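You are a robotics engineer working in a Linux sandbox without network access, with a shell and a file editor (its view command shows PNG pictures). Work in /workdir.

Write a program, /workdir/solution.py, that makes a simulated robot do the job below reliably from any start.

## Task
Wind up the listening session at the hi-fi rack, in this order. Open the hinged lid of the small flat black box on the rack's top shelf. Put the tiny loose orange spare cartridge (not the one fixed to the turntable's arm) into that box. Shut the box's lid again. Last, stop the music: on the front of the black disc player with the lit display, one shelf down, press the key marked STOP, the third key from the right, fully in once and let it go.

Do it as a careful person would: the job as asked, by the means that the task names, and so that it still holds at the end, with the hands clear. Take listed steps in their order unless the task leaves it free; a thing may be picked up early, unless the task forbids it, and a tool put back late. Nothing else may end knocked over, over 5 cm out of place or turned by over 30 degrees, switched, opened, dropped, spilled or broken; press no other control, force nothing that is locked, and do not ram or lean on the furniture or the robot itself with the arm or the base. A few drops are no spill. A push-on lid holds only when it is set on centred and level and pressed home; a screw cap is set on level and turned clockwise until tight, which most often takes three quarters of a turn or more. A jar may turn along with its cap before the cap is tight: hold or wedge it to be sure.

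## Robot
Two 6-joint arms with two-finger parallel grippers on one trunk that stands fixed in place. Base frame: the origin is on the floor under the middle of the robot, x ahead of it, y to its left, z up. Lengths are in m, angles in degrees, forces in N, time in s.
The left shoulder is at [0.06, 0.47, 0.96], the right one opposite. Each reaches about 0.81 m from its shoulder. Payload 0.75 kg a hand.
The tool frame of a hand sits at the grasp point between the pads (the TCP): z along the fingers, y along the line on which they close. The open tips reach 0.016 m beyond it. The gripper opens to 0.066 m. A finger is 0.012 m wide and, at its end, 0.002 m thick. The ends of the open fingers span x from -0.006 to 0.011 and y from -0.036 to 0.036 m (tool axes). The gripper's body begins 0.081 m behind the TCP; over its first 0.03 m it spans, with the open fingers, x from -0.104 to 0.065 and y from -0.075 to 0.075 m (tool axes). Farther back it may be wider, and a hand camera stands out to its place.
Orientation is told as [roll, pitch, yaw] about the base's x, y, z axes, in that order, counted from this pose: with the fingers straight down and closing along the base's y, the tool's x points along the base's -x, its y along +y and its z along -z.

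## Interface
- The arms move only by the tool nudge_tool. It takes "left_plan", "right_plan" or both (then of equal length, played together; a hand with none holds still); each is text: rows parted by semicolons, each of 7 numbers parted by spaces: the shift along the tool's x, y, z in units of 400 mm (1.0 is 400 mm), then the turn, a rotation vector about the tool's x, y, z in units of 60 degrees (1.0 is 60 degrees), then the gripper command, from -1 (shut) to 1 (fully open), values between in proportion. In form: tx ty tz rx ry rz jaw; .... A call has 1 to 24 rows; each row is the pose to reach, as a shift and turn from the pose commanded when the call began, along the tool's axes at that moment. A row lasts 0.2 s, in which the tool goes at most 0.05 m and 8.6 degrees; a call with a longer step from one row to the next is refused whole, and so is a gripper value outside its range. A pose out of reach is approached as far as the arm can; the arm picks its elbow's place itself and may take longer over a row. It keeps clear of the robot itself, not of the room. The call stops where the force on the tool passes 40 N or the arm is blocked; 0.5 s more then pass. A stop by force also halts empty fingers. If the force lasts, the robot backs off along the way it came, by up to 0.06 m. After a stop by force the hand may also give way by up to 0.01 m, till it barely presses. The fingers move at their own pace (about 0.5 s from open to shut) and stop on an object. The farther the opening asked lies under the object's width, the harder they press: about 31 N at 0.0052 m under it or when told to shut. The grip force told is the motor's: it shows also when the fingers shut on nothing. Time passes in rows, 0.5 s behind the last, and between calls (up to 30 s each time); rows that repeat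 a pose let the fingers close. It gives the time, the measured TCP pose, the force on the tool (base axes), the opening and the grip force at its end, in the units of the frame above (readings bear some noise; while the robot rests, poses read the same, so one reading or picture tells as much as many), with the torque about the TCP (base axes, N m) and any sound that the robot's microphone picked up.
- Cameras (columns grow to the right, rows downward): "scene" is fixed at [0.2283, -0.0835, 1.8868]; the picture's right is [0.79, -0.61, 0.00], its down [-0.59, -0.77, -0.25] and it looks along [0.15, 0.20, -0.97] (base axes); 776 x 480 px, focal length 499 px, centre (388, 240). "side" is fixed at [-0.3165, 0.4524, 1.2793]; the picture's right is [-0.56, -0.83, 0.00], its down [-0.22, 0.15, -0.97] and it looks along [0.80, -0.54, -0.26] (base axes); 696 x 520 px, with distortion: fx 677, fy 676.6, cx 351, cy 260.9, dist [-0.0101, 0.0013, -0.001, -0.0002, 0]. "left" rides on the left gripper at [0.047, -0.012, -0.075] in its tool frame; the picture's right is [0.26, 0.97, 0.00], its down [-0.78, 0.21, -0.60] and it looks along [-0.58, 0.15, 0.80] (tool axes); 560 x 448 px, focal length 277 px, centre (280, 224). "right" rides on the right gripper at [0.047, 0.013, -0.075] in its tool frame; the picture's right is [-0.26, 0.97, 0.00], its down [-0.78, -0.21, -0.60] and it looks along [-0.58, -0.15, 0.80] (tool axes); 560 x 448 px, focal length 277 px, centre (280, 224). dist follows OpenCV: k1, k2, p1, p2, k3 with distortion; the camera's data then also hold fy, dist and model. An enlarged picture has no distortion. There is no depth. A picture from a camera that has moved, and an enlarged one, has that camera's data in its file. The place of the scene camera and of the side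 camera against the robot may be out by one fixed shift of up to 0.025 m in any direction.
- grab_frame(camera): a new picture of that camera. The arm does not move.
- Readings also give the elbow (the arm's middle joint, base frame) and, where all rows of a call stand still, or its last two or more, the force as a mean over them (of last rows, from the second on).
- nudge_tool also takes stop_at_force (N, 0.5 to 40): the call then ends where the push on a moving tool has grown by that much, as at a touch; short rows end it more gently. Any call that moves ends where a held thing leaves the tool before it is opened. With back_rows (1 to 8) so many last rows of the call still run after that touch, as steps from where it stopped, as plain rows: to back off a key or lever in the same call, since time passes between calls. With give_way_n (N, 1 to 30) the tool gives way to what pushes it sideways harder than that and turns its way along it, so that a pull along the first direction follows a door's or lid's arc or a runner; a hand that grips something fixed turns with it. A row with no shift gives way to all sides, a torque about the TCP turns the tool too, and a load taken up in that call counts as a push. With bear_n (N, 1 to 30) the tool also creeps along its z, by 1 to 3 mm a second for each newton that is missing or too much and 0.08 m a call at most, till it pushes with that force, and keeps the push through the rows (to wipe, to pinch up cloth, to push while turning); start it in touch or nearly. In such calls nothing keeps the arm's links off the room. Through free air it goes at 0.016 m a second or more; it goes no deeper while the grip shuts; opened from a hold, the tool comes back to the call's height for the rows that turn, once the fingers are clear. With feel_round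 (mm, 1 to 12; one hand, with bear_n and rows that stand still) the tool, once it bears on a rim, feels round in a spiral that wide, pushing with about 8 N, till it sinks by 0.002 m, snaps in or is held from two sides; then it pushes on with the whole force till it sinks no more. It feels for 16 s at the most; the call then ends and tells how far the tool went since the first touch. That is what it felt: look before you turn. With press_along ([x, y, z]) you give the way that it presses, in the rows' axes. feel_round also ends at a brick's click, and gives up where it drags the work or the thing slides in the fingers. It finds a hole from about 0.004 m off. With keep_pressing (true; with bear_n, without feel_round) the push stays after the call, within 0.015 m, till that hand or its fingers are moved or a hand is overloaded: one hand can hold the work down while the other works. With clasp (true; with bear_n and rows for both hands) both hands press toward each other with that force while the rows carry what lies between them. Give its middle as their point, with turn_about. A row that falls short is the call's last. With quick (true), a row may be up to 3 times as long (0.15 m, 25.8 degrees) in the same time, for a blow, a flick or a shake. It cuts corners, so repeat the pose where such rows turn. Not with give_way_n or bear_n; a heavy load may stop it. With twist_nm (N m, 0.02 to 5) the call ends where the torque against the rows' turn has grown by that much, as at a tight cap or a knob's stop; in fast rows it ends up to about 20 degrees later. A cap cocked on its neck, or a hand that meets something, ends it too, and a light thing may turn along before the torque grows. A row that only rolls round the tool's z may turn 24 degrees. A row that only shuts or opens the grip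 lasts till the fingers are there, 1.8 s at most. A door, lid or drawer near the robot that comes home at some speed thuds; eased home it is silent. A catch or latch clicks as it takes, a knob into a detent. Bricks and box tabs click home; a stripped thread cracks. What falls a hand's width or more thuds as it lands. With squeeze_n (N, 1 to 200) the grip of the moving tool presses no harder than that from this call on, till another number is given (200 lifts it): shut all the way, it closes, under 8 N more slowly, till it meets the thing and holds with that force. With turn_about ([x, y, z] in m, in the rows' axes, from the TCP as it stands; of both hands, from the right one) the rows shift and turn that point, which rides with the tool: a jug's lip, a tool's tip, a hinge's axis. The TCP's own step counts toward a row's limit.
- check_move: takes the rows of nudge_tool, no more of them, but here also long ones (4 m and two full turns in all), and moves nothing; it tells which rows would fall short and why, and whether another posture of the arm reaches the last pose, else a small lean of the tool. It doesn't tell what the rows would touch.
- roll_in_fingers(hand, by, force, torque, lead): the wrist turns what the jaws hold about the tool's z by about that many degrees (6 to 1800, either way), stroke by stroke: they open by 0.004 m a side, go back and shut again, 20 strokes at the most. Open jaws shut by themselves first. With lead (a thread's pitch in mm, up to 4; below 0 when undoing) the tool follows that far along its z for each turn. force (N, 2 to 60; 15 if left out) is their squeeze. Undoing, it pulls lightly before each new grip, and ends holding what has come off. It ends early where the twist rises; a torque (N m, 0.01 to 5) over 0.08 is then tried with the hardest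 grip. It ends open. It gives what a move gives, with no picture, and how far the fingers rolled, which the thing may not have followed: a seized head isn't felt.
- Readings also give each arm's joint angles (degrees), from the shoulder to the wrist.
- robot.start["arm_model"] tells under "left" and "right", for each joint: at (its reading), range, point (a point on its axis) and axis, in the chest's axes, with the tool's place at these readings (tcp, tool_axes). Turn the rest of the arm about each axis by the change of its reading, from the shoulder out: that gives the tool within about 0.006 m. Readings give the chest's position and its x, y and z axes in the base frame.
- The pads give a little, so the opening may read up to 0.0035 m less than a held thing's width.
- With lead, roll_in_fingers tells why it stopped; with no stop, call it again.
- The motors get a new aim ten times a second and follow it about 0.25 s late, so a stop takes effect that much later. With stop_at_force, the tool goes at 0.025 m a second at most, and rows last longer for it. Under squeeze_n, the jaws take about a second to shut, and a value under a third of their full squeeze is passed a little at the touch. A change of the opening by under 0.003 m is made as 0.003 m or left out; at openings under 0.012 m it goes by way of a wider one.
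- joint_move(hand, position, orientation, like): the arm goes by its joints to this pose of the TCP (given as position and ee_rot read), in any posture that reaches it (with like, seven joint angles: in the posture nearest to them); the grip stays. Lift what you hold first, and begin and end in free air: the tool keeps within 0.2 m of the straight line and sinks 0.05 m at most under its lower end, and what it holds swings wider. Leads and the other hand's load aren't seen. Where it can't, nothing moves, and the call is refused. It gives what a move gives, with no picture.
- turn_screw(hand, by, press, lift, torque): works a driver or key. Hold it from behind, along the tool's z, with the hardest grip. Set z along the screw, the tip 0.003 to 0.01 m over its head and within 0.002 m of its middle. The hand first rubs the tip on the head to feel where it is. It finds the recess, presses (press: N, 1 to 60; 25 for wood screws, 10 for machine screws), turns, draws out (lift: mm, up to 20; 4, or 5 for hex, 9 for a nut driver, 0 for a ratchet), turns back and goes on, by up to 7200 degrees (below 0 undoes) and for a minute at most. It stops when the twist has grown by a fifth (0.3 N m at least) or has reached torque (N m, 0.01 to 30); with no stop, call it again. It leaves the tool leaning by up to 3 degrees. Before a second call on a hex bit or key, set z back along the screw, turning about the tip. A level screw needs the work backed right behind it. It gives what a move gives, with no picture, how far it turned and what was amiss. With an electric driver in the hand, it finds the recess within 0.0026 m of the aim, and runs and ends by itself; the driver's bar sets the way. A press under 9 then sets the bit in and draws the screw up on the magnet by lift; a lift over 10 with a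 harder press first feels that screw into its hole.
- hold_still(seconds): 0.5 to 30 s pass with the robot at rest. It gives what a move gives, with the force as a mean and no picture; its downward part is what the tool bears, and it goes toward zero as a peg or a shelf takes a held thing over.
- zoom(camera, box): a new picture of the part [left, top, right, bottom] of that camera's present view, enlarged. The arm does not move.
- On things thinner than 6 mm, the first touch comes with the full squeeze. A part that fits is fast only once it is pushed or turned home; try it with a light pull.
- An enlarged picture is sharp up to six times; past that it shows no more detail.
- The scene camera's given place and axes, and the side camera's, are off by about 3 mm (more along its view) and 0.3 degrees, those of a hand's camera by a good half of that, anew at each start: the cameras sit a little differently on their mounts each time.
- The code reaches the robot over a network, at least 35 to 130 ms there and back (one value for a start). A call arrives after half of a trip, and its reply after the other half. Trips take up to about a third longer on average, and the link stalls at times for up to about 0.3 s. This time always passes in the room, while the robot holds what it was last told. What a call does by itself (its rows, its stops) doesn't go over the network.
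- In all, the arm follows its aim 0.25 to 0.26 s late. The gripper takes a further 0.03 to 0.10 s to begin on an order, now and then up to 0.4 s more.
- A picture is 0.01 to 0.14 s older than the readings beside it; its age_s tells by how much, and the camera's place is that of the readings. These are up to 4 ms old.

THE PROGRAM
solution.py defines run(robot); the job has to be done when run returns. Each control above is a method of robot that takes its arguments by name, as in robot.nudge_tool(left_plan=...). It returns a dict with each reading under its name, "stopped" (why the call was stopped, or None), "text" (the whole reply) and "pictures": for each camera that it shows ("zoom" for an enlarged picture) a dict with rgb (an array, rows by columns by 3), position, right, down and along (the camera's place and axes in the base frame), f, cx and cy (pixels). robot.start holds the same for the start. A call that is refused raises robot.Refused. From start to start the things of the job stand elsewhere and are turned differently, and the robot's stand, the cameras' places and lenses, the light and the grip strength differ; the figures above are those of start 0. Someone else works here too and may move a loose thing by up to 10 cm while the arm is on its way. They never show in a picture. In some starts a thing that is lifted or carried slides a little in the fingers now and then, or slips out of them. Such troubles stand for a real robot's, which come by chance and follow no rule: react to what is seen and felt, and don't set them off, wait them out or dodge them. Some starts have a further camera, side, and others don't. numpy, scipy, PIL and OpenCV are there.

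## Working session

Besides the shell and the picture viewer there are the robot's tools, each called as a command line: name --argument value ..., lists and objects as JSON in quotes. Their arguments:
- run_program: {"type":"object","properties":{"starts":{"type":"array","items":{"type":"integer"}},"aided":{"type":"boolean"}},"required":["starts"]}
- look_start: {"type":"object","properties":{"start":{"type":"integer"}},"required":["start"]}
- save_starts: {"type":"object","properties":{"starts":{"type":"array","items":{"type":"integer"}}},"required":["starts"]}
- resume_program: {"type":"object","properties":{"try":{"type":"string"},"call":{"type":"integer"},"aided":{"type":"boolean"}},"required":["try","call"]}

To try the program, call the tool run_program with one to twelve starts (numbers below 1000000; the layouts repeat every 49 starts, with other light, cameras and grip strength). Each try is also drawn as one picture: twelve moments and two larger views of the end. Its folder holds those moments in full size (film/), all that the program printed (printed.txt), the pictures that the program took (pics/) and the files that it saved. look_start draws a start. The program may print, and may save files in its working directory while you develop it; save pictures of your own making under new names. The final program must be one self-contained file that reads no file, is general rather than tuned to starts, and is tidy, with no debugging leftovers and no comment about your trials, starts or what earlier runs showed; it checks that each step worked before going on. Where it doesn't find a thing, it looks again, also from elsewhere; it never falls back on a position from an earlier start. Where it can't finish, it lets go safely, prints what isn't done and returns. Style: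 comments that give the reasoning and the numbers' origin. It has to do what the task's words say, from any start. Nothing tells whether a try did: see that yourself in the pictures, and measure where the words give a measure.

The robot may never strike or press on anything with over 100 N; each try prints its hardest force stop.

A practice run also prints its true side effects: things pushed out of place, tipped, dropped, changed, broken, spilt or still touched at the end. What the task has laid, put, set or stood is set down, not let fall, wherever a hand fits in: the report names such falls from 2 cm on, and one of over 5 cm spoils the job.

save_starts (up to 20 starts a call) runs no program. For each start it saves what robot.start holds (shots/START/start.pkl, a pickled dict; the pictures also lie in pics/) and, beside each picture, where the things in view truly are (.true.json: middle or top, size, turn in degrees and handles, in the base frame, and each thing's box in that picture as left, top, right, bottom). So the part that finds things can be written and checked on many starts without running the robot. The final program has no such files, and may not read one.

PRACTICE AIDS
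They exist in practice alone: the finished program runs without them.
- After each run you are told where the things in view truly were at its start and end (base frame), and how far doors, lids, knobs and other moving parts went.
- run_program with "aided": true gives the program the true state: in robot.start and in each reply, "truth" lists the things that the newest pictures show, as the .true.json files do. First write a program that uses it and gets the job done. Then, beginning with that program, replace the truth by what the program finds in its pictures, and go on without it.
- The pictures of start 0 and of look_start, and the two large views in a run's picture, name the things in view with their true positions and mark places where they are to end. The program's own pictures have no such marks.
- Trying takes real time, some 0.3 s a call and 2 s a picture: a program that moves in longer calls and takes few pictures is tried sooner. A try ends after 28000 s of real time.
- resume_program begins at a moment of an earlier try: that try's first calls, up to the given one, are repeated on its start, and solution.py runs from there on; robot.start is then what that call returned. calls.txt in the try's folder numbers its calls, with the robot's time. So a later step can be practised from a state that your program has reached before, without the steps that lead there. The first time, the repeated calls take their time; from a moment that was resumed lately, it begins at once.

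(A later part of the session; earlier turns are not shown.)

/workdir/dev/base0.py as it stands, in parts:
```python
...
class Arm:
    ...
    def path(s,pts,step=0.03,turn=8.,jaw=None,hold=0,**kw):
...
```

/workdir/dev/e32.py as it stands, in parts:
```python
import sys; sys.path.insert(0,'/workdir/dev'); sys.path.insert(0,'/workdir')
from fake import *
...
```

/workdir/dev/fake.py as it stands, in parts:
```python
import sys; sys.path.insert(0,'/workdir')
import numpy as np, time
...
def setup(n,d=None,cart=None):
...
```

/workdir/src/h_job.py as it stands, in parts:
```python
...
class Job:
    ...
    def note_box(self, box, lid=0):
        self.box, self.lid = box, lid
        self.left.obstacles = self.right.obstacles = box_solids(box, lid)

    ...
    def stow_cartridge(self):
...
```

```bash
cd /workdir; cat > dev/e33.py <<'E'
import sys; sys.path.insert(0,'/workdir/dev'); sys.path.insert(0,'/workdir')
from fake import *
import random
random.seed(int(sys.argv[1])); T=time.time()
while time.time()-T<float(sys.argv[2]):
    dx=random.choice((-.15,-.1,-.05,0,.05)); dy=random.choice((-.15,-.1,-.05,0,.05,.1))
    x=random.uniform(*map(float,sys.argv[3:5])); y=random.uniform(-.46,-.06); yaw=random.choice((0,random.uniform(-25,25)+90,random.uniform(-25,25)))
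    G,f,S,O=setup(0,(dx,dy),cart=lambda G:G['Pose'](G['yawed'](yaw),[x,y,.0075])); G['begin'](f); J=G['Job'](f); J.left.origin=J.right.origin=O
    J.note_box(G['Pose'](G['AT_WALL'].R,[.055,.067,0]),90); t=time.time(); res='ok'
    try: J.stow_cartridge()
    except Exception as e:
        import traceback; res='FAIL '+repr(e)[:60]+str([(x.name) for x in traceback.extract_tb(e.__traceback__)][2:])
    print('%.2f %.2f x%d y%d yaw%d'%(dx,dy,x*1000,y*1000,yaw),res,'room %d'%(S['room'][0]*1000),*S['notes'],'%.0fs'%(time.time()-t),flush=True)
E
export OMP_NUM_THREADS=1 OPENBLAS_NUM_THREADS=1; (timeout 500 python3 dev/e33.py 1 200 0 0.027 > /tmp/o1.txt 2>&1 & timeout 500 python3 dev/e33.py 2 200 -0.03 0.0 > /tmp/o2.txt 2>&1; wait); cut -c1-170 /tmp/o1.txt; echo; cut -c1-170 /tmp/o2.txt
```

```text
-0.10 0.05 x22 y-154 yaw77 ok room 8 l h3 d12 ->y-0.15 h3 l h3 d45 ->y0.08 h-20 3s
0.00 0.10 x10 y-376 yaw89 ok room 15 r h0 d20 ->y-0.38 h0 l h0 d36 ->y0.08 h-20 2s
0.00 0.05 x20 y-459 yaw0 FAIL Failed("the cartridge doesn't get into the box")['stow_cartridge'] room 94 36s
0.05 -0.15 x24 y-447 yaw66 FAIL Failed("the cartridge doesn't get into the box")['stow_cartridge'] room 108 45s
-0.10 0.00 x19 y-248 yaw21 ok room 10 r h5 d12 ->y-0.25 h5 l h5 d45 ->y0.08 h-20 4s
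-0.10 -0.05 x6 y-372 yaw0 ok room 23 r h0 d27 ->y-0.37 h0 r h0 d45 ->y-0.19 h0 l h0 d45 ->y0.08 h-19 6s
0.00 0.05 x24 y-419 yaw96 ok room 7 r h-1 d27 ->y-0.42 h-1 r h-1 d45 ->y-0.26 h0 l h0 d45 ->y0.08 h-19 7s
-0.15 0.10 x8 y-171 yaw100 ok room 18 l h10 d12 ->y-0.17 h10 l h10 d45 ->y0.08 h-19 2s
0.05 0.10 x5 y-346 yaw0 ok room 21 r h0 d27 ->y-0.35 h0 l h0 d36 ->y0.08 h-19 2s
0.00 0.05 x23 y-267 yaw-4 ok room 10 r h-4 d12 ->y-0.27 h-4 l h-4 d45 ->y0.08 h-19 3s
-0.10 -0.05 x14 y-178 yaw98 ok room 16 l h0 d12 ->y-0.18 h0 l h0 d45 ->y0.08 h-19 2s
0.05 -0.15 x21 y-251 yaw0 ok room 17 r h0 d20 ->y-0.25 h0 r h0 d45 ->y-0.11 h0 l h-8 d36 ->y0.08 h-20 5s
0.00 -0.15 x8 y-120 yaw3 ok room 16 l h-4 d20 ->y-0.12 h-4 l h-4 d45 ->y0.08 h-20 1s
-0.10 -0.10 x13 y-67 yaw1 ok room 12 l h1 d20 ->y-0.07 h1 l h1 d45 ->y0.08 h-20 2s
-0.10 0.00 x13 y-79 yaw93 ok room 12 l h3 d20 ->y-0.08 h3 l h3 d45 ->y0.08 h-19 2s
0.05 0.05 x25 y-457 yaw16 FAIL Failed("the cartridge doesn't get into the box")['stow_cartridge'] room 100 39s
0.05 -0.10 x14 y-235 yaw86 ok room 10 r h-3 d12 ->y-0.24 h-3 l h-27 d27 ->y0.08 h-20 3s
0.05 0.05 x5 y-258 yaw89 ok room 28 r h0 d27 ->y-0.26 h0 l h0 d45 ->y0.08 h-20 2s
-0.15 0.05 x14 y-145 yaw0 ok room 12 l h0 d12 ->y-0.15 h0 l h0 d45 ->y0.08 h-19 2s
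-0.10 0.05 x15 y-115 yaw104 ok room 15 l h6 d20 ->y-0.12 h6 l h6 d45 ->y0.08 h-19 2s
-0.15 0.10 x1 y-112 yaw87 ok room 28 l h-2 d36 ->y-0.11 h-2 l h-2 d45 ->y0.08 h-19 1s
-0.10 -0.05 x2 y-210 yaw0 ok room 28 r h0 d36 ->y-0.21 h0 l h0 d45 ->y0.08 h-19 2s
-0.05 0.05 x25 y-197 yaw-10 ok room 13 l h-2 d20 ->y-0.20 h-2 l h-2 d45 ->y0.08 h-19 3s
-0.05 0.00 x12 y-450 yaw0 ok room 7 r h-7 d20 ->y-0.45 h-7 r h-8 d45 ->y-0.22 h-14 l h-14 d45 ->y0.08 h-19 7s
-0.05 -0.15 x6 y-167 yaw113 ok room 17 r h15 d12 ->y-0.17 h15 l h-8 d36 ->y0.08 h-19 3s
-0.15 -0.10 x0 y-401 yaw-16 ok room 23 r h-8 d27 ->y-0.40 h-8 r h-8 d45 ->y-0.19 h-15 l h-14 d45 ->y0.08 h-20 7s
0.05 0.10 x11 y-127 yaw6 ok room 15 l h6 d12 ->y-0.13 h6 l h6 d45 ->y0.08 h-19 2s
0.05 0.00 x6 y-200 yaw84 ok room 26 r h-5 d20 ->y-0.20 h-5 l h-5 d45 ->y0.08 h-19 2s
0.00 -0.15 x19 y-409 yaw0 ok room 8 r h0 d20 ->y-0.41 h0 r h0 d45 ->y-0.14 h0 l h-7 d36 ->y0.08 h-19 7s

-0.15 -0.15 x-27 y-125 yaw101 ok room 27 l h11 d45 ->y0.08 h-19 1s
-0.05 0.05 x-23 y-445 yaw24 ok room 10 l h-49 d27 ->y0.08 h-19 2s
0.00 0.10 x-4 y-256 yaw21 ok room 23 l h21 d20 ->y0.08 h-19 2s
-0.05 -0.15 x-3 y-314 yaw111 ok room 17 r h13 d27 ->y-0.16 h15 l h-9 d36 ->y0.08 h-20 5s
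0.05 -0.10 x-13 y-365 yaw0 ok room 21 r h0 d45 ->y-0.14 h0 l h0 d45 ->y0.08 h-19 4s
0.05 0.05 x-19 y-254 yaw92 ok room 26 l h2 d45 ->y0.08 h-19 1s
0.00 0.10 x-14 y-96 yaw83 ok room 19 l h-6 d45 ->y0.08 h-20 1s
0.00 -0.10 x-1 y-300 yaw0 ok room 10 r h0 d45 ->y-0.16 h0 l h0 d45 ->y0.08 h-20 4s
0.00 -0.05 x-2 y-259 yaw106 ok room 23 r h8 d36 ->y-0.14 h14 l h15 d45 ->y0.08 h-20 4s
0.00 -0.05 x-12 y-91 yaw0 ok room 21 l h0 d45 ->y0.08 h-19 1s
-0.05 0.10 x-4 y-109 yaw95 ok room 11 l h5 d45 ->y0.08 h-19 1s
-0.05 -0.05 x-1 y-177 yaw0 ok room 9 l h0 d45 ->y0.08 h-19 1s
0.05 0.05 x-17 y-167 yaw-6 ok room 23 l h-6 d45 ->y0.08 h-20 1s
0.05 -0.15 x-6 y-323 yaw15 ok room 12 r h7 d45 ->y-0.12 h14 l h-9 d45 ->y0.08 h-20 5s
-0.15 -0.15 x-12 y-440 yaw0 ok room 21 r h0 d45 ->y-0.16 h0 l h0 d36 ->y0.08 h-20 6s
0.05 -0.10 x-4 y-362 yaw75 ok room 23 r h-14 d27 ->y-0.17 h-14 l h-15 d45 ->y0.08 h-19 5s
-0.15 -0.15 x-19 y-391 yaw0 ok room 27 r h0 d45 ->y-0.17 h0 l h0 d36 ->y0.08 h-19 5s
-0.15 -0.15 x-8 y-451 yaw0 ok room 16 r h0 d45 ->y-0.16 h0 l h0 d36 ->y0.08 h-20 6s
-0.10 0.05 x-9 y-305 yaw0 ok room 17 l h0 d45 ->y0.08 h-19 1s
-0.15 -0.15 x-19 y-213 yaw102 ok room 23 r h12 d45 ->y-0.11 h15 l h15 d45 ->y0.08 h-19 4s
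0.00 -0.15 x-20 y-239 yaw95 ok room 17 r h5 d45 ->y-0.14 h0 l h-7 d36 ->y0.08 h-19 4s
0.00 0.05 x-8 y-270 yaw76 ok room 17 l h-13 d36 ->y0.08 h-20 2s
-0.15 -0.15 x-16 y-110 yaw71 ok room 18 l h-18 d45 ->y0.08 h-20 1s
0.00 0.05 x-20 y-110 yaw82 ok room 22 l h-7 d45 ->y0.08 h-20 1s
-0.15 0.10 x-13 y-403 yaw0 ok room 21 l h0 d45 ->y0.08 h-19 1s
-0.10 -0.15 x-16 y-367 yaw0 ok room 24 r h0 d45 ->y-0.16 h0 l h-8 d45 ->y0.08 h-19 5s
-0.10 -0.10 x-8 y-430 yaw-13 ok room 23 r h-13 d36 ->y-0.19 h-15 l h-14 d45 ->y0.08 h-20 5s
-0.05 -0.05 x-9 y-348 yaw102 ok room 13 r h12 d45 ->y-0.19 h15 l h15 d45 ->y0.08 h-19 4s
0.00 -0.10 x-26 y-170 yaw0 ok room 29 l h0 d45 ->y0.08 h-20 1s
-0.10 -0.15 x-23 y-251 yaw-9 ok room 10 l h-33 d27 ->y0.08 h-30 1s
0.00 -0.10 x-9 y-155 yaw75 ok room 17 l h-14 d36 ->y0.08 h-19 1s
0.05 -0.15 x-12 y-439 yaw0 ok room 17 r h0 d36 ->y-0.11 h0 l h-8 d36 ->y0.08 h-20 5s
-0.15 0.10 x-5 y-313 yaw21 ok room 22 l h21 d27 ->y0.08 h-19 1s
-0.05 -0.05 x-9 y-87 yaw80 ok room 14 l h-9 d45 ->y0.08 h-19 1s
-0.15 -0.15 x-20 y-123 yaw98 ok room 25 l h8 d45 ->y0.08 h-20 1s
-0.15 0.00 x-10 y-274 yaw0 ok room 19 l h0 d45 ->y0.08 h-19 1s
-0.05 -0.15 x-18 y-85 yaw0 ok room 26 l h0 d45 ->y0.08 h-19 1s
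-0.15 0.05 x-18 y-173 yaw0 ok room 26 l h0 d45 ->y0.08 h-20 1s
-0.05 -0.15 x-26 y-213 yaw0 ok room 11 l h-23 d36 ->y0.08 h-29 1s
-0.15 -0.15 x-11 y-271 yaw67 ok room 23 r h-22 d36 ->y-0.14 h-14 l h-14 d45 ->y0.08 h-20 4s
-0.05 0.00 x-25 y-310 yaw18 ok room 27 l h-5 d36 ->y0.08 h-20 1s
0.00 0.00 x-4 y-341 yaw76 ok room 10 l h-21 d20 ->y0.08 h-20 2s
0.05 0.00 x-9 y-180 yaw11 ok room 13 l h11 d45 ->y0.08 h-19 1s
-0.15 -0.15 x-19 y-60 yaw0 ok room 27 l h0 d45 ->y0.08 h-19 1s
-0.15 0.10 x0 y-200 yaw0 ok room 23 l h0 d36 ->y0.08 h-19 1s
-0.05 0.00 x-24 y-345 yaw72 ok room 17 l h-17 d36 ->y0.08 h-20 1s
-0.15 -0.05 x-14 y-173 yaw77 ok room 18 l h-12 d45 ->y0.08 h-20 1s
-0.10 0.00 x-3 y-316 yaw103 ok room 19 l h-2 d27 ->y0.08 h-19 2s
0.00 0.10 x-29 y-221 yaw-15 ok room 20 l h-15 d45 ->y0.08 h-20 1s
-0.15 0.00 x-21 y-358 yaw-4 ok room 22 l h-20 d45 ->y0.08 h-20 1s
0.00 -0.05 x-1 y-327 yaw7 ok room 10 r h0 d45 ->y-0.17 h0 l h0 d45 ->y0.08 h-20 4s
-0.10 0.05 x-11 y-298 yaw23 ok room 14 l h15 d45 ->y0.08 h-19 1s
-0.15 -0.05 x-16 y-175 yaw0 ok room 24 l h0 d45 ->y0.08 h-20 1s
-0.15 0.00 x-1 y-168 yaw0 ok room 10 l h0 d45 ->y0.08 h-19 1s
0.00 0.05 x-6 y-380 yaw0 ok room 10 l h-16 d20 ->y0.08 h-19 2s
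0.00 0.05 x-25 y-215 yaw-12 ok room 22 l h-12 d45 ->y0.08 h-20 1s
-0.10 0.00 x-8 y-71 yaw103 ok room 28 l h13 d36 ->y0.08 h-20 1s
0.05 0.10 x-10 y-158 yaw89 ok room 18 l h0 d45 ->y0.08 h-20 1s
0.00 -0.05 x-3 y-275 yaw114 ok room 23 r h16 d27 ->y-0.14 h14 l h15 d45 ->y0.08 h-20 4s
-0.10 0.00 x-22 y-209 yaw0 ok room 29 l h0 d45 ->y0.08 h-20 1s
-0.10 0.00 x-18 y-274 yaw-24 ok room 18 l h-24 d45 ->y0.08 h-19 1s
0.00 -0.15 x-19 y-244 yaw-2 ok room 17 r h-2 d45 ->y-0.14 h0 l h-7 d36 ->y0.08 h-19 4s
-0.05 0.00 x-10 y-266 yaw0 ok room 18 l h0 d45 ->y0.08 h-20 1s
-0.05 -0.05 x-20 y-201 yaw104 ok room 26 l h6 d45 ->y0.08 h-19 1s
0.05 -0.15 x-14 y-375 yaw0 ok room 17 r h0 d45 ->y-0.11 h0 l h-8 d36 ->y0.08 h-20 4s
0.05 0.10 x-27 y-443 yaw3 ok room 28 r h3 d45 ->y-0.31 h0 l h0 d45 ->y0.08 h-20 4s
-0.05 -0.15 x-1 y-415 yaw105 ok room 10 r h0 d45 ->y-0.14 h0 l h0 d36 ->y0.08 h-20 5s
-0.10 -0.05 x-19 y-326 yaw83 ok room 10 l h-22 d27 ->y0.08 h-19 2s
0.00 -0.10 x-2 y-283 yaw96 ok room 29 r h6 d36 ->y-0.14 h0 l h0 d45 ->y0.08 h-20 4s
-0.10 -0.15 x-3 y-272 yaw0 ok room 12 r h0 d45 ->y-0.14 h0 l h0 d45 ->y0.08 h-20 5s
-0.05 -0.10 x-6 y-366 yaw105 ok room 28 r h15 d36 ->y-0.19 h14 l h-1 d45 ->y0.08 h-20 5s
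-0.05 -0.05 x-3 y-89 yaw90 ok room 12 l h0 d45 ->y0.08 h-20 1s
0.00 0.10 x-3 y-85 yaw102 ok room 11 l h4 d45 ->y0.08 h-19 1s
0.05 0.05 x-10 y-430 yaw80 ok room 15 r h-9 d45 ->y-0.26 h-14 l h-14 d45 ->y0.08 h-20 5s
-0.05 0.00 x-15 y-102 yaw0 ok room 23 l h0 d45 ->y0.08 h-19 1s
-0.15 -0.15 x-19 y-316 yaw19 ok room 20 r h19 d45 ->y-0.16 h15 l h0 d36 ->y0.08 h-19 6s
0.00 -0.15 x-13 y-365 yaw106 ok room 25 r h8 d36 ->y-0.14 h14 l h-8 d45 ->y0.08 h-20 5s
0.00 0.10 x-2 y-316 yaw0 ok room 11 l h0 d45 ->y0.08 h-20 1s
-0.10 -0.05 x-22 y-291 yaw0 ok room 24 l h-15 d45 ->y0.08 h-20 1s
-0.10 0.10 x-11 y-325 yaw0 ok room 20 l h0 d45 ->y0.08 h-20 1s
-0.10 -0.10 x-4 y-288 yaw-18 ok room 23 r h-18 d27 ->y-0.16 h-14 l h-15 d45 ->y0.08 h-19 5s
```

run_program --starts '[20,11,12,14,15,17,19,23]' --aided true

```text
start 20: the program ran to its end; ended at 375 s after 174 calls; force stops 0; side effects: none; picture: runs/050_start20/film.png
truly, at the start (base frame, m): stylus box lid middle [0.432, 0.35, 0.916], turned to -0.0 degrees (shut 0.0, open 105.0); spare cartridge middle [0.354, -0.031, 0.893], turned -168.0 degrees; stylus box middle [0.431, 0.35, 0.899], turned 83.0 degrees; disc player stop key middle [0.398, -0.058, 0.701], slid to -0.0 (shut 0.0, open 0.002); brass weight middle [0.415, 0.236, 0.986], turned -90.0 degrees; fir cone middle [0.451, -0.678, 0.967], turned -96.0 degrees; fir cone middle [0.399, -0.805, 0.965], turned 76.0 degrees; record middle [0.59, 0.104, 0.995], turned -90.0 degrees; black turntable platter middle [0.59, 0.104, 0.981], turned to -0.0 degrees (shut 0.0, open 360.0); black turntable start key middle [0.415, -0.111, 0.98], slid to -0.0 (shut 0.0, open 0.002); turntable lid middle [0.571, 0.054, 1.028], turned to -0.0 degrees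 (shut 0.0, open 75.0); fir cone middle [0.44, 0.135, 0.791], turned -86.0 degrees
truly, at the end (base frame, m): stylus box lid middle [0.439, 0.347, 0.916], turned to -0.0 degrees (shut 0.0, open 105.0); spare cartridge middle [0.451, 0.337, 0.899], turned 69.0 degrees; stylus box middle [0.438, 0.347, 0.899], turned 87.0 degrees; disc player stop key middle [0.398, -0.058, 0.701], slid to -0.0 (shut 0.0, open 0.002); fir cone middle [0.451, -0.678, 0.967], turned -96.0 degrees; brass weight middle [0.415, 0.236, 0.986], turned -90.0 degrees; fir cone middle [0.399, -0.805, 0.965], turned 76.0 degrees
truly, parts that move: stylus box lid turns from 0 (shut) to 105 (open) degrees: -0 at the start, -0 to 90 on the way, -0 at the end; disc player stop key slides from 0 (shut) to 2 (open) mm: -0 at the start, -0 to 2 on the way, -0 at the end; black turntable platter turns from 0 (shut) to 360 (open) degrees: -0 at the start, -0 to -0 on the way, 0 at the end; black turntable start key slides from 0 (shut) to 2 (open) mm: -0 at the start, -0 to -0 on the way, -0 at the end; turntable lid turns from 0 (shut) to 75 (open) degrees: -0 at the start, -0 to -0 on the way, -0 at the end; black turntable speed key slides from 0 (shut) to 2 (open) mm: -0 at the start, -0 to -0 on the way, -0 at the end; disc player open key slides from 0 (shut) to 2 (open) mm: -0 at the start, -0 to -0 on the way, -0 at the end; disc player power key slides from 0 (shut) to 2 (open) mm: -0 at the start, -0 to -0 on the way, -0 at the end
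Done.

start 11: the program ran to its end; ended at 352 s after 171 calls; force stops 0; side effects: none; picture: runs/050_start11/film.png
truly, at the start (base frame, m): stylus box lid middle [0.546, 0.251, 0.916], turned to -0.0 degrees (shut 0.0, open 105.0); spare cartridge middle [0.454, -0.118, 0.893], turned -174.0 degrees; stylus box middle [0.547, 0.251, 0.899], turned -96.0 degrees; disc player stop key middle [0.498, -0.158, 0.701], slid to -0.0 (shut 0.0, open 0.002); black turntable start key middle [0.515, -0.211, 0.98], slid to -0.0 (shut 0.0, open 0.002); black turntable speed key middle [0.515, -0.171, 0.98], slid to -0.0 (shut 0.0, open 0.002); fir cone middle [0.553, 0.872, 0.967], turned -86.0 degrees; fir cone middle [0.551, -0.778, 0.967], turned -96.0 degrees
truly, at the end (base frame, m): stylus box lid middle [0.552, 0.249, 0.916], turned to -0.0 degrees (shut 0.0, open 105.0); spare cartridge middle [0.584, 0.23, 0.899], turned -114.0 degrees; stylus box middle [0.553, 0.248, 0.899], turned -99.0 degrees; disc player stop key middle [0.498, -0.158, 0.701], slid to -0.0 (shut 0.0, open 0.002); black turntable start key middle [0.515, -0.211, 0.98], slid to -0.0 (shut 0.0, open 0.002)
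truly, parts that move: stylus box lid turns from 0 (shut) to 105 (open) degrees: -0 at the start, -0 to 90 on the way, -0 at the end; disc player stop key slides from 0 (shut) to 2 (open) mm: -0 at the start, -0 to 2 on the way, -0 at the end; black turntable start key slides from 0 (shut) to 2 (open) mm: -0 at the start, -0 to -0 on the way, -0 at the end; black turntable speed key slides from 0 (shut) to 2 (open) mm: -0 at the start, -0 to -0 on the way, -0 at the end; turntable lid turns from 0 (shut) to 75 (open) degrees: -0 at the start, -0 to -0 on the way, -0 at the end; black turntable platter turns from 0 (shut) to 360 (open) degrees: -0 at the start, -0 to -0 on the way, 0 at the end; disc tray slides from 0 (shut) to 150 (open) mm: 0 at the start, 0 to 0 on the way, 0 at the end; disc player open key slides from 0 (shut) to 2 (open) mm: -0 at the start, -0 to -0 on the way, -0 at the end
Done.

start 12: the program ran to its end; ended at 433 s after 211 calls; force stops 0; side effects: none; picture: runs/050_start12/film.png
truly, at the start (base frame, m): stylus box lid middle [0.501, 0.258, 0.916], turned to -0.0 degrees (shut 0.0, open 105.0); spare cartridge middle [0.451, -0.172, 0.893], turned 161.0 degrees; stylus box middle [0.502, 0.258, 0.899], turned -86.0 degrees; disc player stop key middle [0.498, -0.158, 0.701], slid to -0.0 (shut 0.0, open 0.002); black turntable speed key middle [0.515, -0.171, 0.98], slid to -0.0 (shut 0.0, open 0.002); brass weight middle [0.515, 0.136, 0.986], turned -90.0 degrees; black turntable start key middle [0.515, -0.211, 0.98], slid to -0.0 (shut 0.0, open 0.002); turntable lid middle [0.671, -0.046, 1.028], turned to -0.0 degrees (shut 0.0, open 75.0); record middle [0.69, 0.004, 0.995], turned -90.0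 degrees; black turntable platter middle [0.69, 0.004, 0.981], turned to -0.0 degrees (shut 0.0, open 360.0); fir cone middle [0.54, 0.035, 0.791], turned -86.0 degrees; fir cone middle [0.55, -0.14, 0.789], turned -88.0 degrees; black turntable middle [0.677, -0.046, 0.952], turned -90.0 degrees
truly, at the end (base frame, m): stylus box lid middle [0.508, 0.254, 0.916], turned to -0.0 degrees (shut 0.0, open 105.0); spare cartridge middle [0.494, 0.258, 0.899], turned -104.0 degrees; stylus box middle [0.509, 0.254, 0.899], turned -83.0 degrees; disc player stop key middle [0.498, -0.158, 0.701], slid to -0.0 (shut 0.0, open 0.002); black turntable start key middle [0.515, -0.211, 0.98], slid to -0.0 (shut 0.0, open 0.002)
truly, parts that move: stylus box lid turns from 0 (shut) to 105 (open) degrees: -0 at the start, -0 to 90 on the way, -0 at the end; disc player stop key slides from 0 (shut) to 2 (open) mm: -0 at the start, -0 to 2 on the way, -0 at the end; black turntable speed key slides from 0 (shut) to 2 (open) mm: -0 at the start, -0 to -0 on the way, -0 at the end; black turntable start key slides from 0 (shut) to 2 (open) mm: -0 at the start, -0 to -0 on the way, -0 at the end; turntable lid turns from 0 (shut) to 75 (open) degrees: -0 at the start, -0 to -0 on the way, -0 at the end; black turntable platter turns from 0 (shut) to 360 (open) degrees: -0 at the start, -0 to -0 on the way, 0 at the end; disc tray slides from 0 (shut) to 150 (open) mm: 0 at the start, 0 to 0 on the way, 0 at the end; disc player open key slides from 0 (shut) to 2 (open) mm: -0 at the start, -0 to -0 on the way, -0 at the end
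Done.

start 14: the program ran to its end; ended at 431 s after 224 calls; force stops 0; side effects: stylus box was pushed out of place; picture: runs/050_start14/film.png
truly, at the start (base frame, m): stylus box lid middle [0.49, 0.259, 0.916], turned to -0.0 degrees (shut 0.0, open 105.0); spare cartridge middle [0.457, -0.08, 0.893], turned -90.0 degrees; stylus box middle [0.491, 0.259, 0.899], turned -97.0 degrees; disc player stop key middle [0.498, -0.158, 0.701], slid to -0.0 (shut 0.0, open 0.002); brass weight middle [0.515, 0.136, 0.986], turned -90.0 degrees; black turntable start key middle [0.515, -0.211, 0.98], slid to -0.0 (shut 0.0, open 0.002); black turntable speed key middle [0.515, -0.171, 0.98], slid to -0.0 (shut 0.0, open 0.002); fir cone middle [0.551, -0.778, 0.967], turned -96.0 degrees
truly, at the end (base frame, m): stylus box lid middle [0.528, 0.255, 0.916], turned to -0.0 degrees (shut 0.0, open 105.0); spare cartridge middle [0.457, -0.08, 0.893], turned -90.0 degrees; stylus box middle [0.528, 0.254, 0.899], turned -180.0 degrees; disc player stop key middle [0.498, -0.158, 0.701], slid to -0.0 (shut 0.0, open 0.002); brass weight middle [0.515, 0.136, 0.986], turned -90.0 degrees; fir cone middle [0.54, 0.035, 0.791], turned -86.0 degrees; record middle [0.69, 0.004, 0.995], turned -90.0 degrees; black turntable platter middle [0.69, 0.004, 0.981], turned to 0.0 degrees (shut 0.0, open 360.0); turntable lid middle [0.671, -0.046, 1.028], turned to -0.0 degrees (shut 0.0, open 75.0); disc player power key middle [0.498, 0.135, 0.675], slid to -0.0 (shut 0.0, open 0.002); disc tray middle [0.591, 0.075, 0.726], slid to 0.0 (shut 0.0, open 0.15); black turntable middle [0.677, -0.046, 0.952], turned -90.0 degrees; black turntable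 start key middle [0.515, -0.211, 0.98], slid to -0.0 (shut 0.0, open 0.002)
truly, parts that move: stylus box lid turns from 0 (shut) to 105 (open) degrees: -0 at the start, -0 to 0.1 on the way, -0 at the end; disc player stop key slides from 0 (shut) to 2 (open) mm: -0 at the start, -0 to -0 on the way, -0 at the end; black turntable start key slides from 0 (shut) to 2 (open) mm: -0 at the start, -0 to -0 on the way, -0 at the end; black turntable speed key slides from 0 (shut) to 2 (open) mm: -0 at the start, -0 to -0 on the way, -0 at the end; turntable lid turns from 0 (shut) to 75 (open) degrees: -0 at the start, -0 to -0 on the way, -0 at the end; black turntable platter turns from 0 (shut) to 360 (open) degrees: -0 at the start, -0 to -0 on the way, 0 at the end; disc tray slides from 0 (shut) to 150 (open) mm: 0 at the start, 0 to 0 on the way, 0 at the end; disc player open key slides from 0 (shut) to 2 (open) mm: -0 at the start, -0 to -0 on the way, -0 at the end
Stopped, as the lid doesn't open. Not done: open the lid; put the cartridge into the box; shut the lid and put the box back; press STOP.

start 15: the program ran to its end; ended at 17 s after 11 calls; force stops 0; side effects: none; picture: runs/050_start15/film.png
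truly, at the start (base frame, m): stylus box lid middle [0.492, 0.304, 0.916], turned to -0.0 degrees (shut 0.0, open 105.0); spare cartridge middle [0.451, 0.069, 0.893], turned 94.0 degrees; stylus box middle [0.493, 0.304, 0.899], turned -85.0 degrees; disc player stop key middle [0.498, -0.108, 0.701], slid to -0.0 (shut 0.0, open 0.002); brass weight middle [0.515, 0.186, 0.986], turned -90.0 degrees; fir cone middle [0.551, -0.728, 0.967], turned -96.0 degrees; black turntable start key middle [0.515, -0.161, 0.98], slid to -0.0 (shut 0.0, open 0.002); black turntable speed key middle [0.515, -0.121, 0.98], slid to -0.0 (shut 0.0, open 0.002)
truly, at the end (base frame, m): stylus box lid middle [0.492, 0.304, 0.916], turned to -0.0 degrees (shut 0.0, open 105.0); spare cartridge middle [0.451, 0.069, 0.893], turned 94.0 degrees; stylus box middle [0.493, 0.304, 0.899], turned -85.0 degrees; disc player stop key middle [0.498, -0.108, 0.701], slid to -0.0 (shut 0.0, open 0.002); black turntable start key middle [0.515, -0.161, 0.98], slid to -0.0 (shut 0.0, open 0.002); black turntable speed key middle [0.515, -0.121, 0.98], slid to -0.0 (shut 0.0, open 0.002)
truly, parts that move: stylus box lid turns from 0 (shut) to 105 (open) degrees: -0 at the start, -0 to -0 on the way, -0 at the end; disc player stop key slides from 0 (shut) to 2 (open) mm: -0 at the start, -0 to -0 on the way, -0 at the end; black turntable start key slides from 0 (shut) to 2 (open) mm: -0 at the start, -0 to -0 on the way, -0 at the end; black turntable speed key slides from 0 (shut) to 2 (open) mm: -0 at the start, -0 to -0 on the way, -0 at the end
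Stopped, as the rack isn't seen. Not done: look round; open the lid; put the cartridge into the box; shut the lid and put the box back; press STOP.

start 17: the program ran to its end; ended at 350 s after 164 calls; force stops 0; side effects: none; picture: runs/050_start17/film.png
truly, at the start (base frame, m): stylus box lid middle [0.51, 0.306, 0.916], turned to -0.0 degrees (shut 0.0, open 105.0); spare cartridge middle [0.452, 0.004, 0.893], turned -175.0 degrees; stylus box middle [0.511, 0.306, 0.899], turned -96.0 degrees; disc player stop key middle [0.498, -0.108, 0.701], slid to -0.0 (shut 0.0, open 0.002); brass weight middle [0.515, 0.186, 0.986], turned -90.0 degrees; fir cone middle [0.551, -0.728, 0.967], turned -96.0 degrees; black turntable start key middle [0.515, -0.161, 0.98], slid to -0.0 (shut 0.0, open 0.002); black turntable speed key middle [0.515, -0.121, 0.98], slid to -0.0 (shut 0.0, open 0.002)
truly, at the end (base frame, m): stylus box lid middle [0.506, 0.306, 0.916], turned to -0.0 degrees (shut 0.0, open 105.0); spare cartridge middle [0.496, 0.316, 0.899], turned -115.0 degrees; stylus box middle [0.507, 0.306, 0.899], turned -92.0 degrees; disc player stop key middle [0.498, -0.108, 0.701], slid to -0.0 (shut 0.0, open 0.002); brass weight middle [0.515, 0.186, 0.986], turned -90.0 degrees; fir cone middle [0.551, -0.728, 0.967], turned -96.0 degrees
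truly, parts that move: stylus box lid turns from 0 (shut) to 105 (open) degrees: -0 at the start, -0 to 90 on the way, -0 at the end; disc player stop key slides from 0 (shut) to 2 (open) mm: -0 at the start, -0 to 2 on the way, -0 at the end; black turntable start key slides from 0 (shut) to 2 (open) mm: -0 at the start, -0 to -0 on the way, -0 at the end; black turntable speed key slides from 0 (shut) to 2 (open) mm: -0 at the start, -0 to -0 on the way, -0 at the end; black turntable platter turns from 0 (shut) to 360 (open) degrees: -0 at the start, -0 to -0 on the way, 0 at the end; turntable lid turns from 0 (shut) to 75 (open) degrees: -0 at the start, -0 to -0 on the way, -0 at the end; disc player open key slides from 0 (shut) to 2 (open) mm: -0 at the start, -0 to -0 on the way, -0 at the end; disc player power key slides from 0 (shut) to 2 (open) mm: -0 at the start, -0 to -0 on the way, -0 at the end
Done.

start 19: the program ran to its end; ended at 373 s after 180 calls; force stops 0; side effects: none; picture: runs/050_start19/film.png
truly, at the start (base frame, m): stylus box lid middle [0.429, 0.245, 0.916], turned to -0.0 degrees (shut 0.0, open 105.0); spare cartridge middle [0.402, -0.073, 0.893], turned 176.0 degrees; stylus box middle [0.43, 0.245, 0.899], turned -90.0 degrees; disc player stop key middle [0.448, -0.158, 0.701], slid to -0.0 (shut 0.0, open 0.002); brass weight middle [0.465, 0.136, 0.986], turned -90.0 degrees; black turntable start key middle [0.465, -0.211, 0.98], slid to -0.0 (shut 0.0, open 0.002); black turntable speed key middle [0.465, -0.171, 0.98], slid to -0.0 (shut 0.0, open 0.002); fir cone middle [0.501, -0.778, 0.967], turned -96.0 degrees
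truly, at the end (base frame, m): stylus box lid middle [0.433, 0.248, 0.916], turned to -0.0 degrees (shut 0.0, open 105.0); spare cartridge middle [0.423, 0.253, 0.899], turned -102.0 degrees; stylus box middle [0.434, 0.247, 0.899], turned -92.0 degrees; disc player stop key middle [0.448, -0.158, 0.701], slid to -0.0 (shut 0.0, open 0.002); black turntable start key middle [0.465, -0.211, 0.98], slid to -0.0 (shut 0.0, open 0.002); black turntable speed key middle [0.465, -0.171, 0.98], slid to -0.0 (shut 0.0, open 0.002); fir cone middle [0.501, -0.778, 0.967], turned -96.0 degrees
truly, parts that move: stylus box lid turns from 0 (shut) to 105 (open) degrees: -0 at the start, -0 to 90 on the way, -0 at the end; disc player stop key slides from 0 (shut) to 2 (open) mm: -0 at the start, -0 to 2 on the way, -0 at the end; black turntable start key slides from 0 (shut) to 2 (open) mm: -0 at the start, -0 to -0 on the way, -0 at the end; black turntable speed key slides from 0 (shut) to 2 (open) mm: -0 at the start, -0 to -0 on the way, -0 at the end; turntable lid turns from 0 (shut) to 75 (open) degrees: -0 at the start, -0 to -0 on the way, -0 at the end; black turntable platter turns from 0 (shut) to 360 (open) degrees: -0 at the start, -0 to -0 on the way, 0 at the end; disc tray slides from 0 (shut) to 150 (open) mm: 0 at the start, 0 to 0 on the way, 0 at the end; disc player open key slides from 0 (shut) to 2 (open) mm: -0 at the start, -0 to -0 on the way, -0 at the end
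Done.

start 23: the program ran to its end; ended at 353 s after 168 calls; force stops 0; side effects: none; picture: runs/050_start23/film.png
truly, at the start (base frame, m): stylus box lid middle [0.423, 0.202, 0.916], turned to -0.0 degrees (shut 0.0, open 105.0); spare cartridge middle [0.407, -0.13, 0.893], turned -90.0 degrees; stylus box middle [0.422, 0.202, 0.899], turned 96.0 degrees; disc player stop key middle [0.448, -0.208, 0.701], slid to -0.0 (shut 0.0, open 0.002); brass weight middle [0.465, 0.086, 0.986], turned -90.0 degrees; black turntable speed key middle [0.465, -0.221, 0.98], slid to -0.0 (shut 0.0, open 0.002); black turntable start key middle [0.465, -0.261, 0.98], slid to -0.0 (shut 0.0, open 0.002); turntable lid middle [0.621, -0.096, 1.028], turned to -0.0 degrees (shut 0.0, open 75.0); record middle [0.64, -0.046, 0.995], turned -90.0 degrees; black turntable platter middle [0.64, -0.046, 0.981], turned to -0.0 degrees (shut 0.0, open 360.0); black turntable middle [0.627, -0.096, 0.952], turned -90.0 degrees
truly, at the end (base frame, m): stylus box lid middle [0.421, 0.209, 0.916], turned to -0.0 degrees (shut 0.0, open 105.0); spare cartridge middle [0.43, 0.198, 0.899], turned 171.0 degrees; stylus box middle [0.42, 0.209, 0.899], turned 103.0 degrees; disc player stop key middle [0.448, -0.208, 0.701], slid to -0.0 (shut 0.0, open 0.002); black turntable start key middle [0.465, -0.261, 0.98], slid to -0.0 (shut 0.0, open 0.002); black turntable speed key middle [0.465, -0.221, 0.98], slid to -0.0 (shut 0.0, open 0.002)
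truly, parts that move: stylus box lid turns from 0 (shut) to 105 (open) degrees: -0 at the start, -0 to 90 on the way, -0 at the end; disc player stop key slides from 0 (shut) to 2 (open) mm: -0 at the start, -0 to 2 on the way, -0 at the end; black turntable speed key slides from 0 (shut) to 2 (open) mm: -0 at the start, -0 to -0 on the way, -0 at the end; black turntable start key slides from 0 (shut) to 2 (open) mm: -0 at the start, -0 to -0 on the way, -0 at the end; turntable lid turns from 0 (shut) to 75 (open) degrees: -0 at the start, -0 to -0 on the way, -0 at the end; black turntable platter turns from 0 (shut) to 360 (open) degrees: -0 at the start, -0 to -0 on the way, 0 at the end; disc player open key slides from 0 (shut) to 2 (open) mm: -0 at the start, -0 to -0 on the way, -0 at the end; disc tray slides from 0 (shut) to 150 (open) mm: 0 at the start, 0 to 0 on the way, 0 at the end
Done.
```

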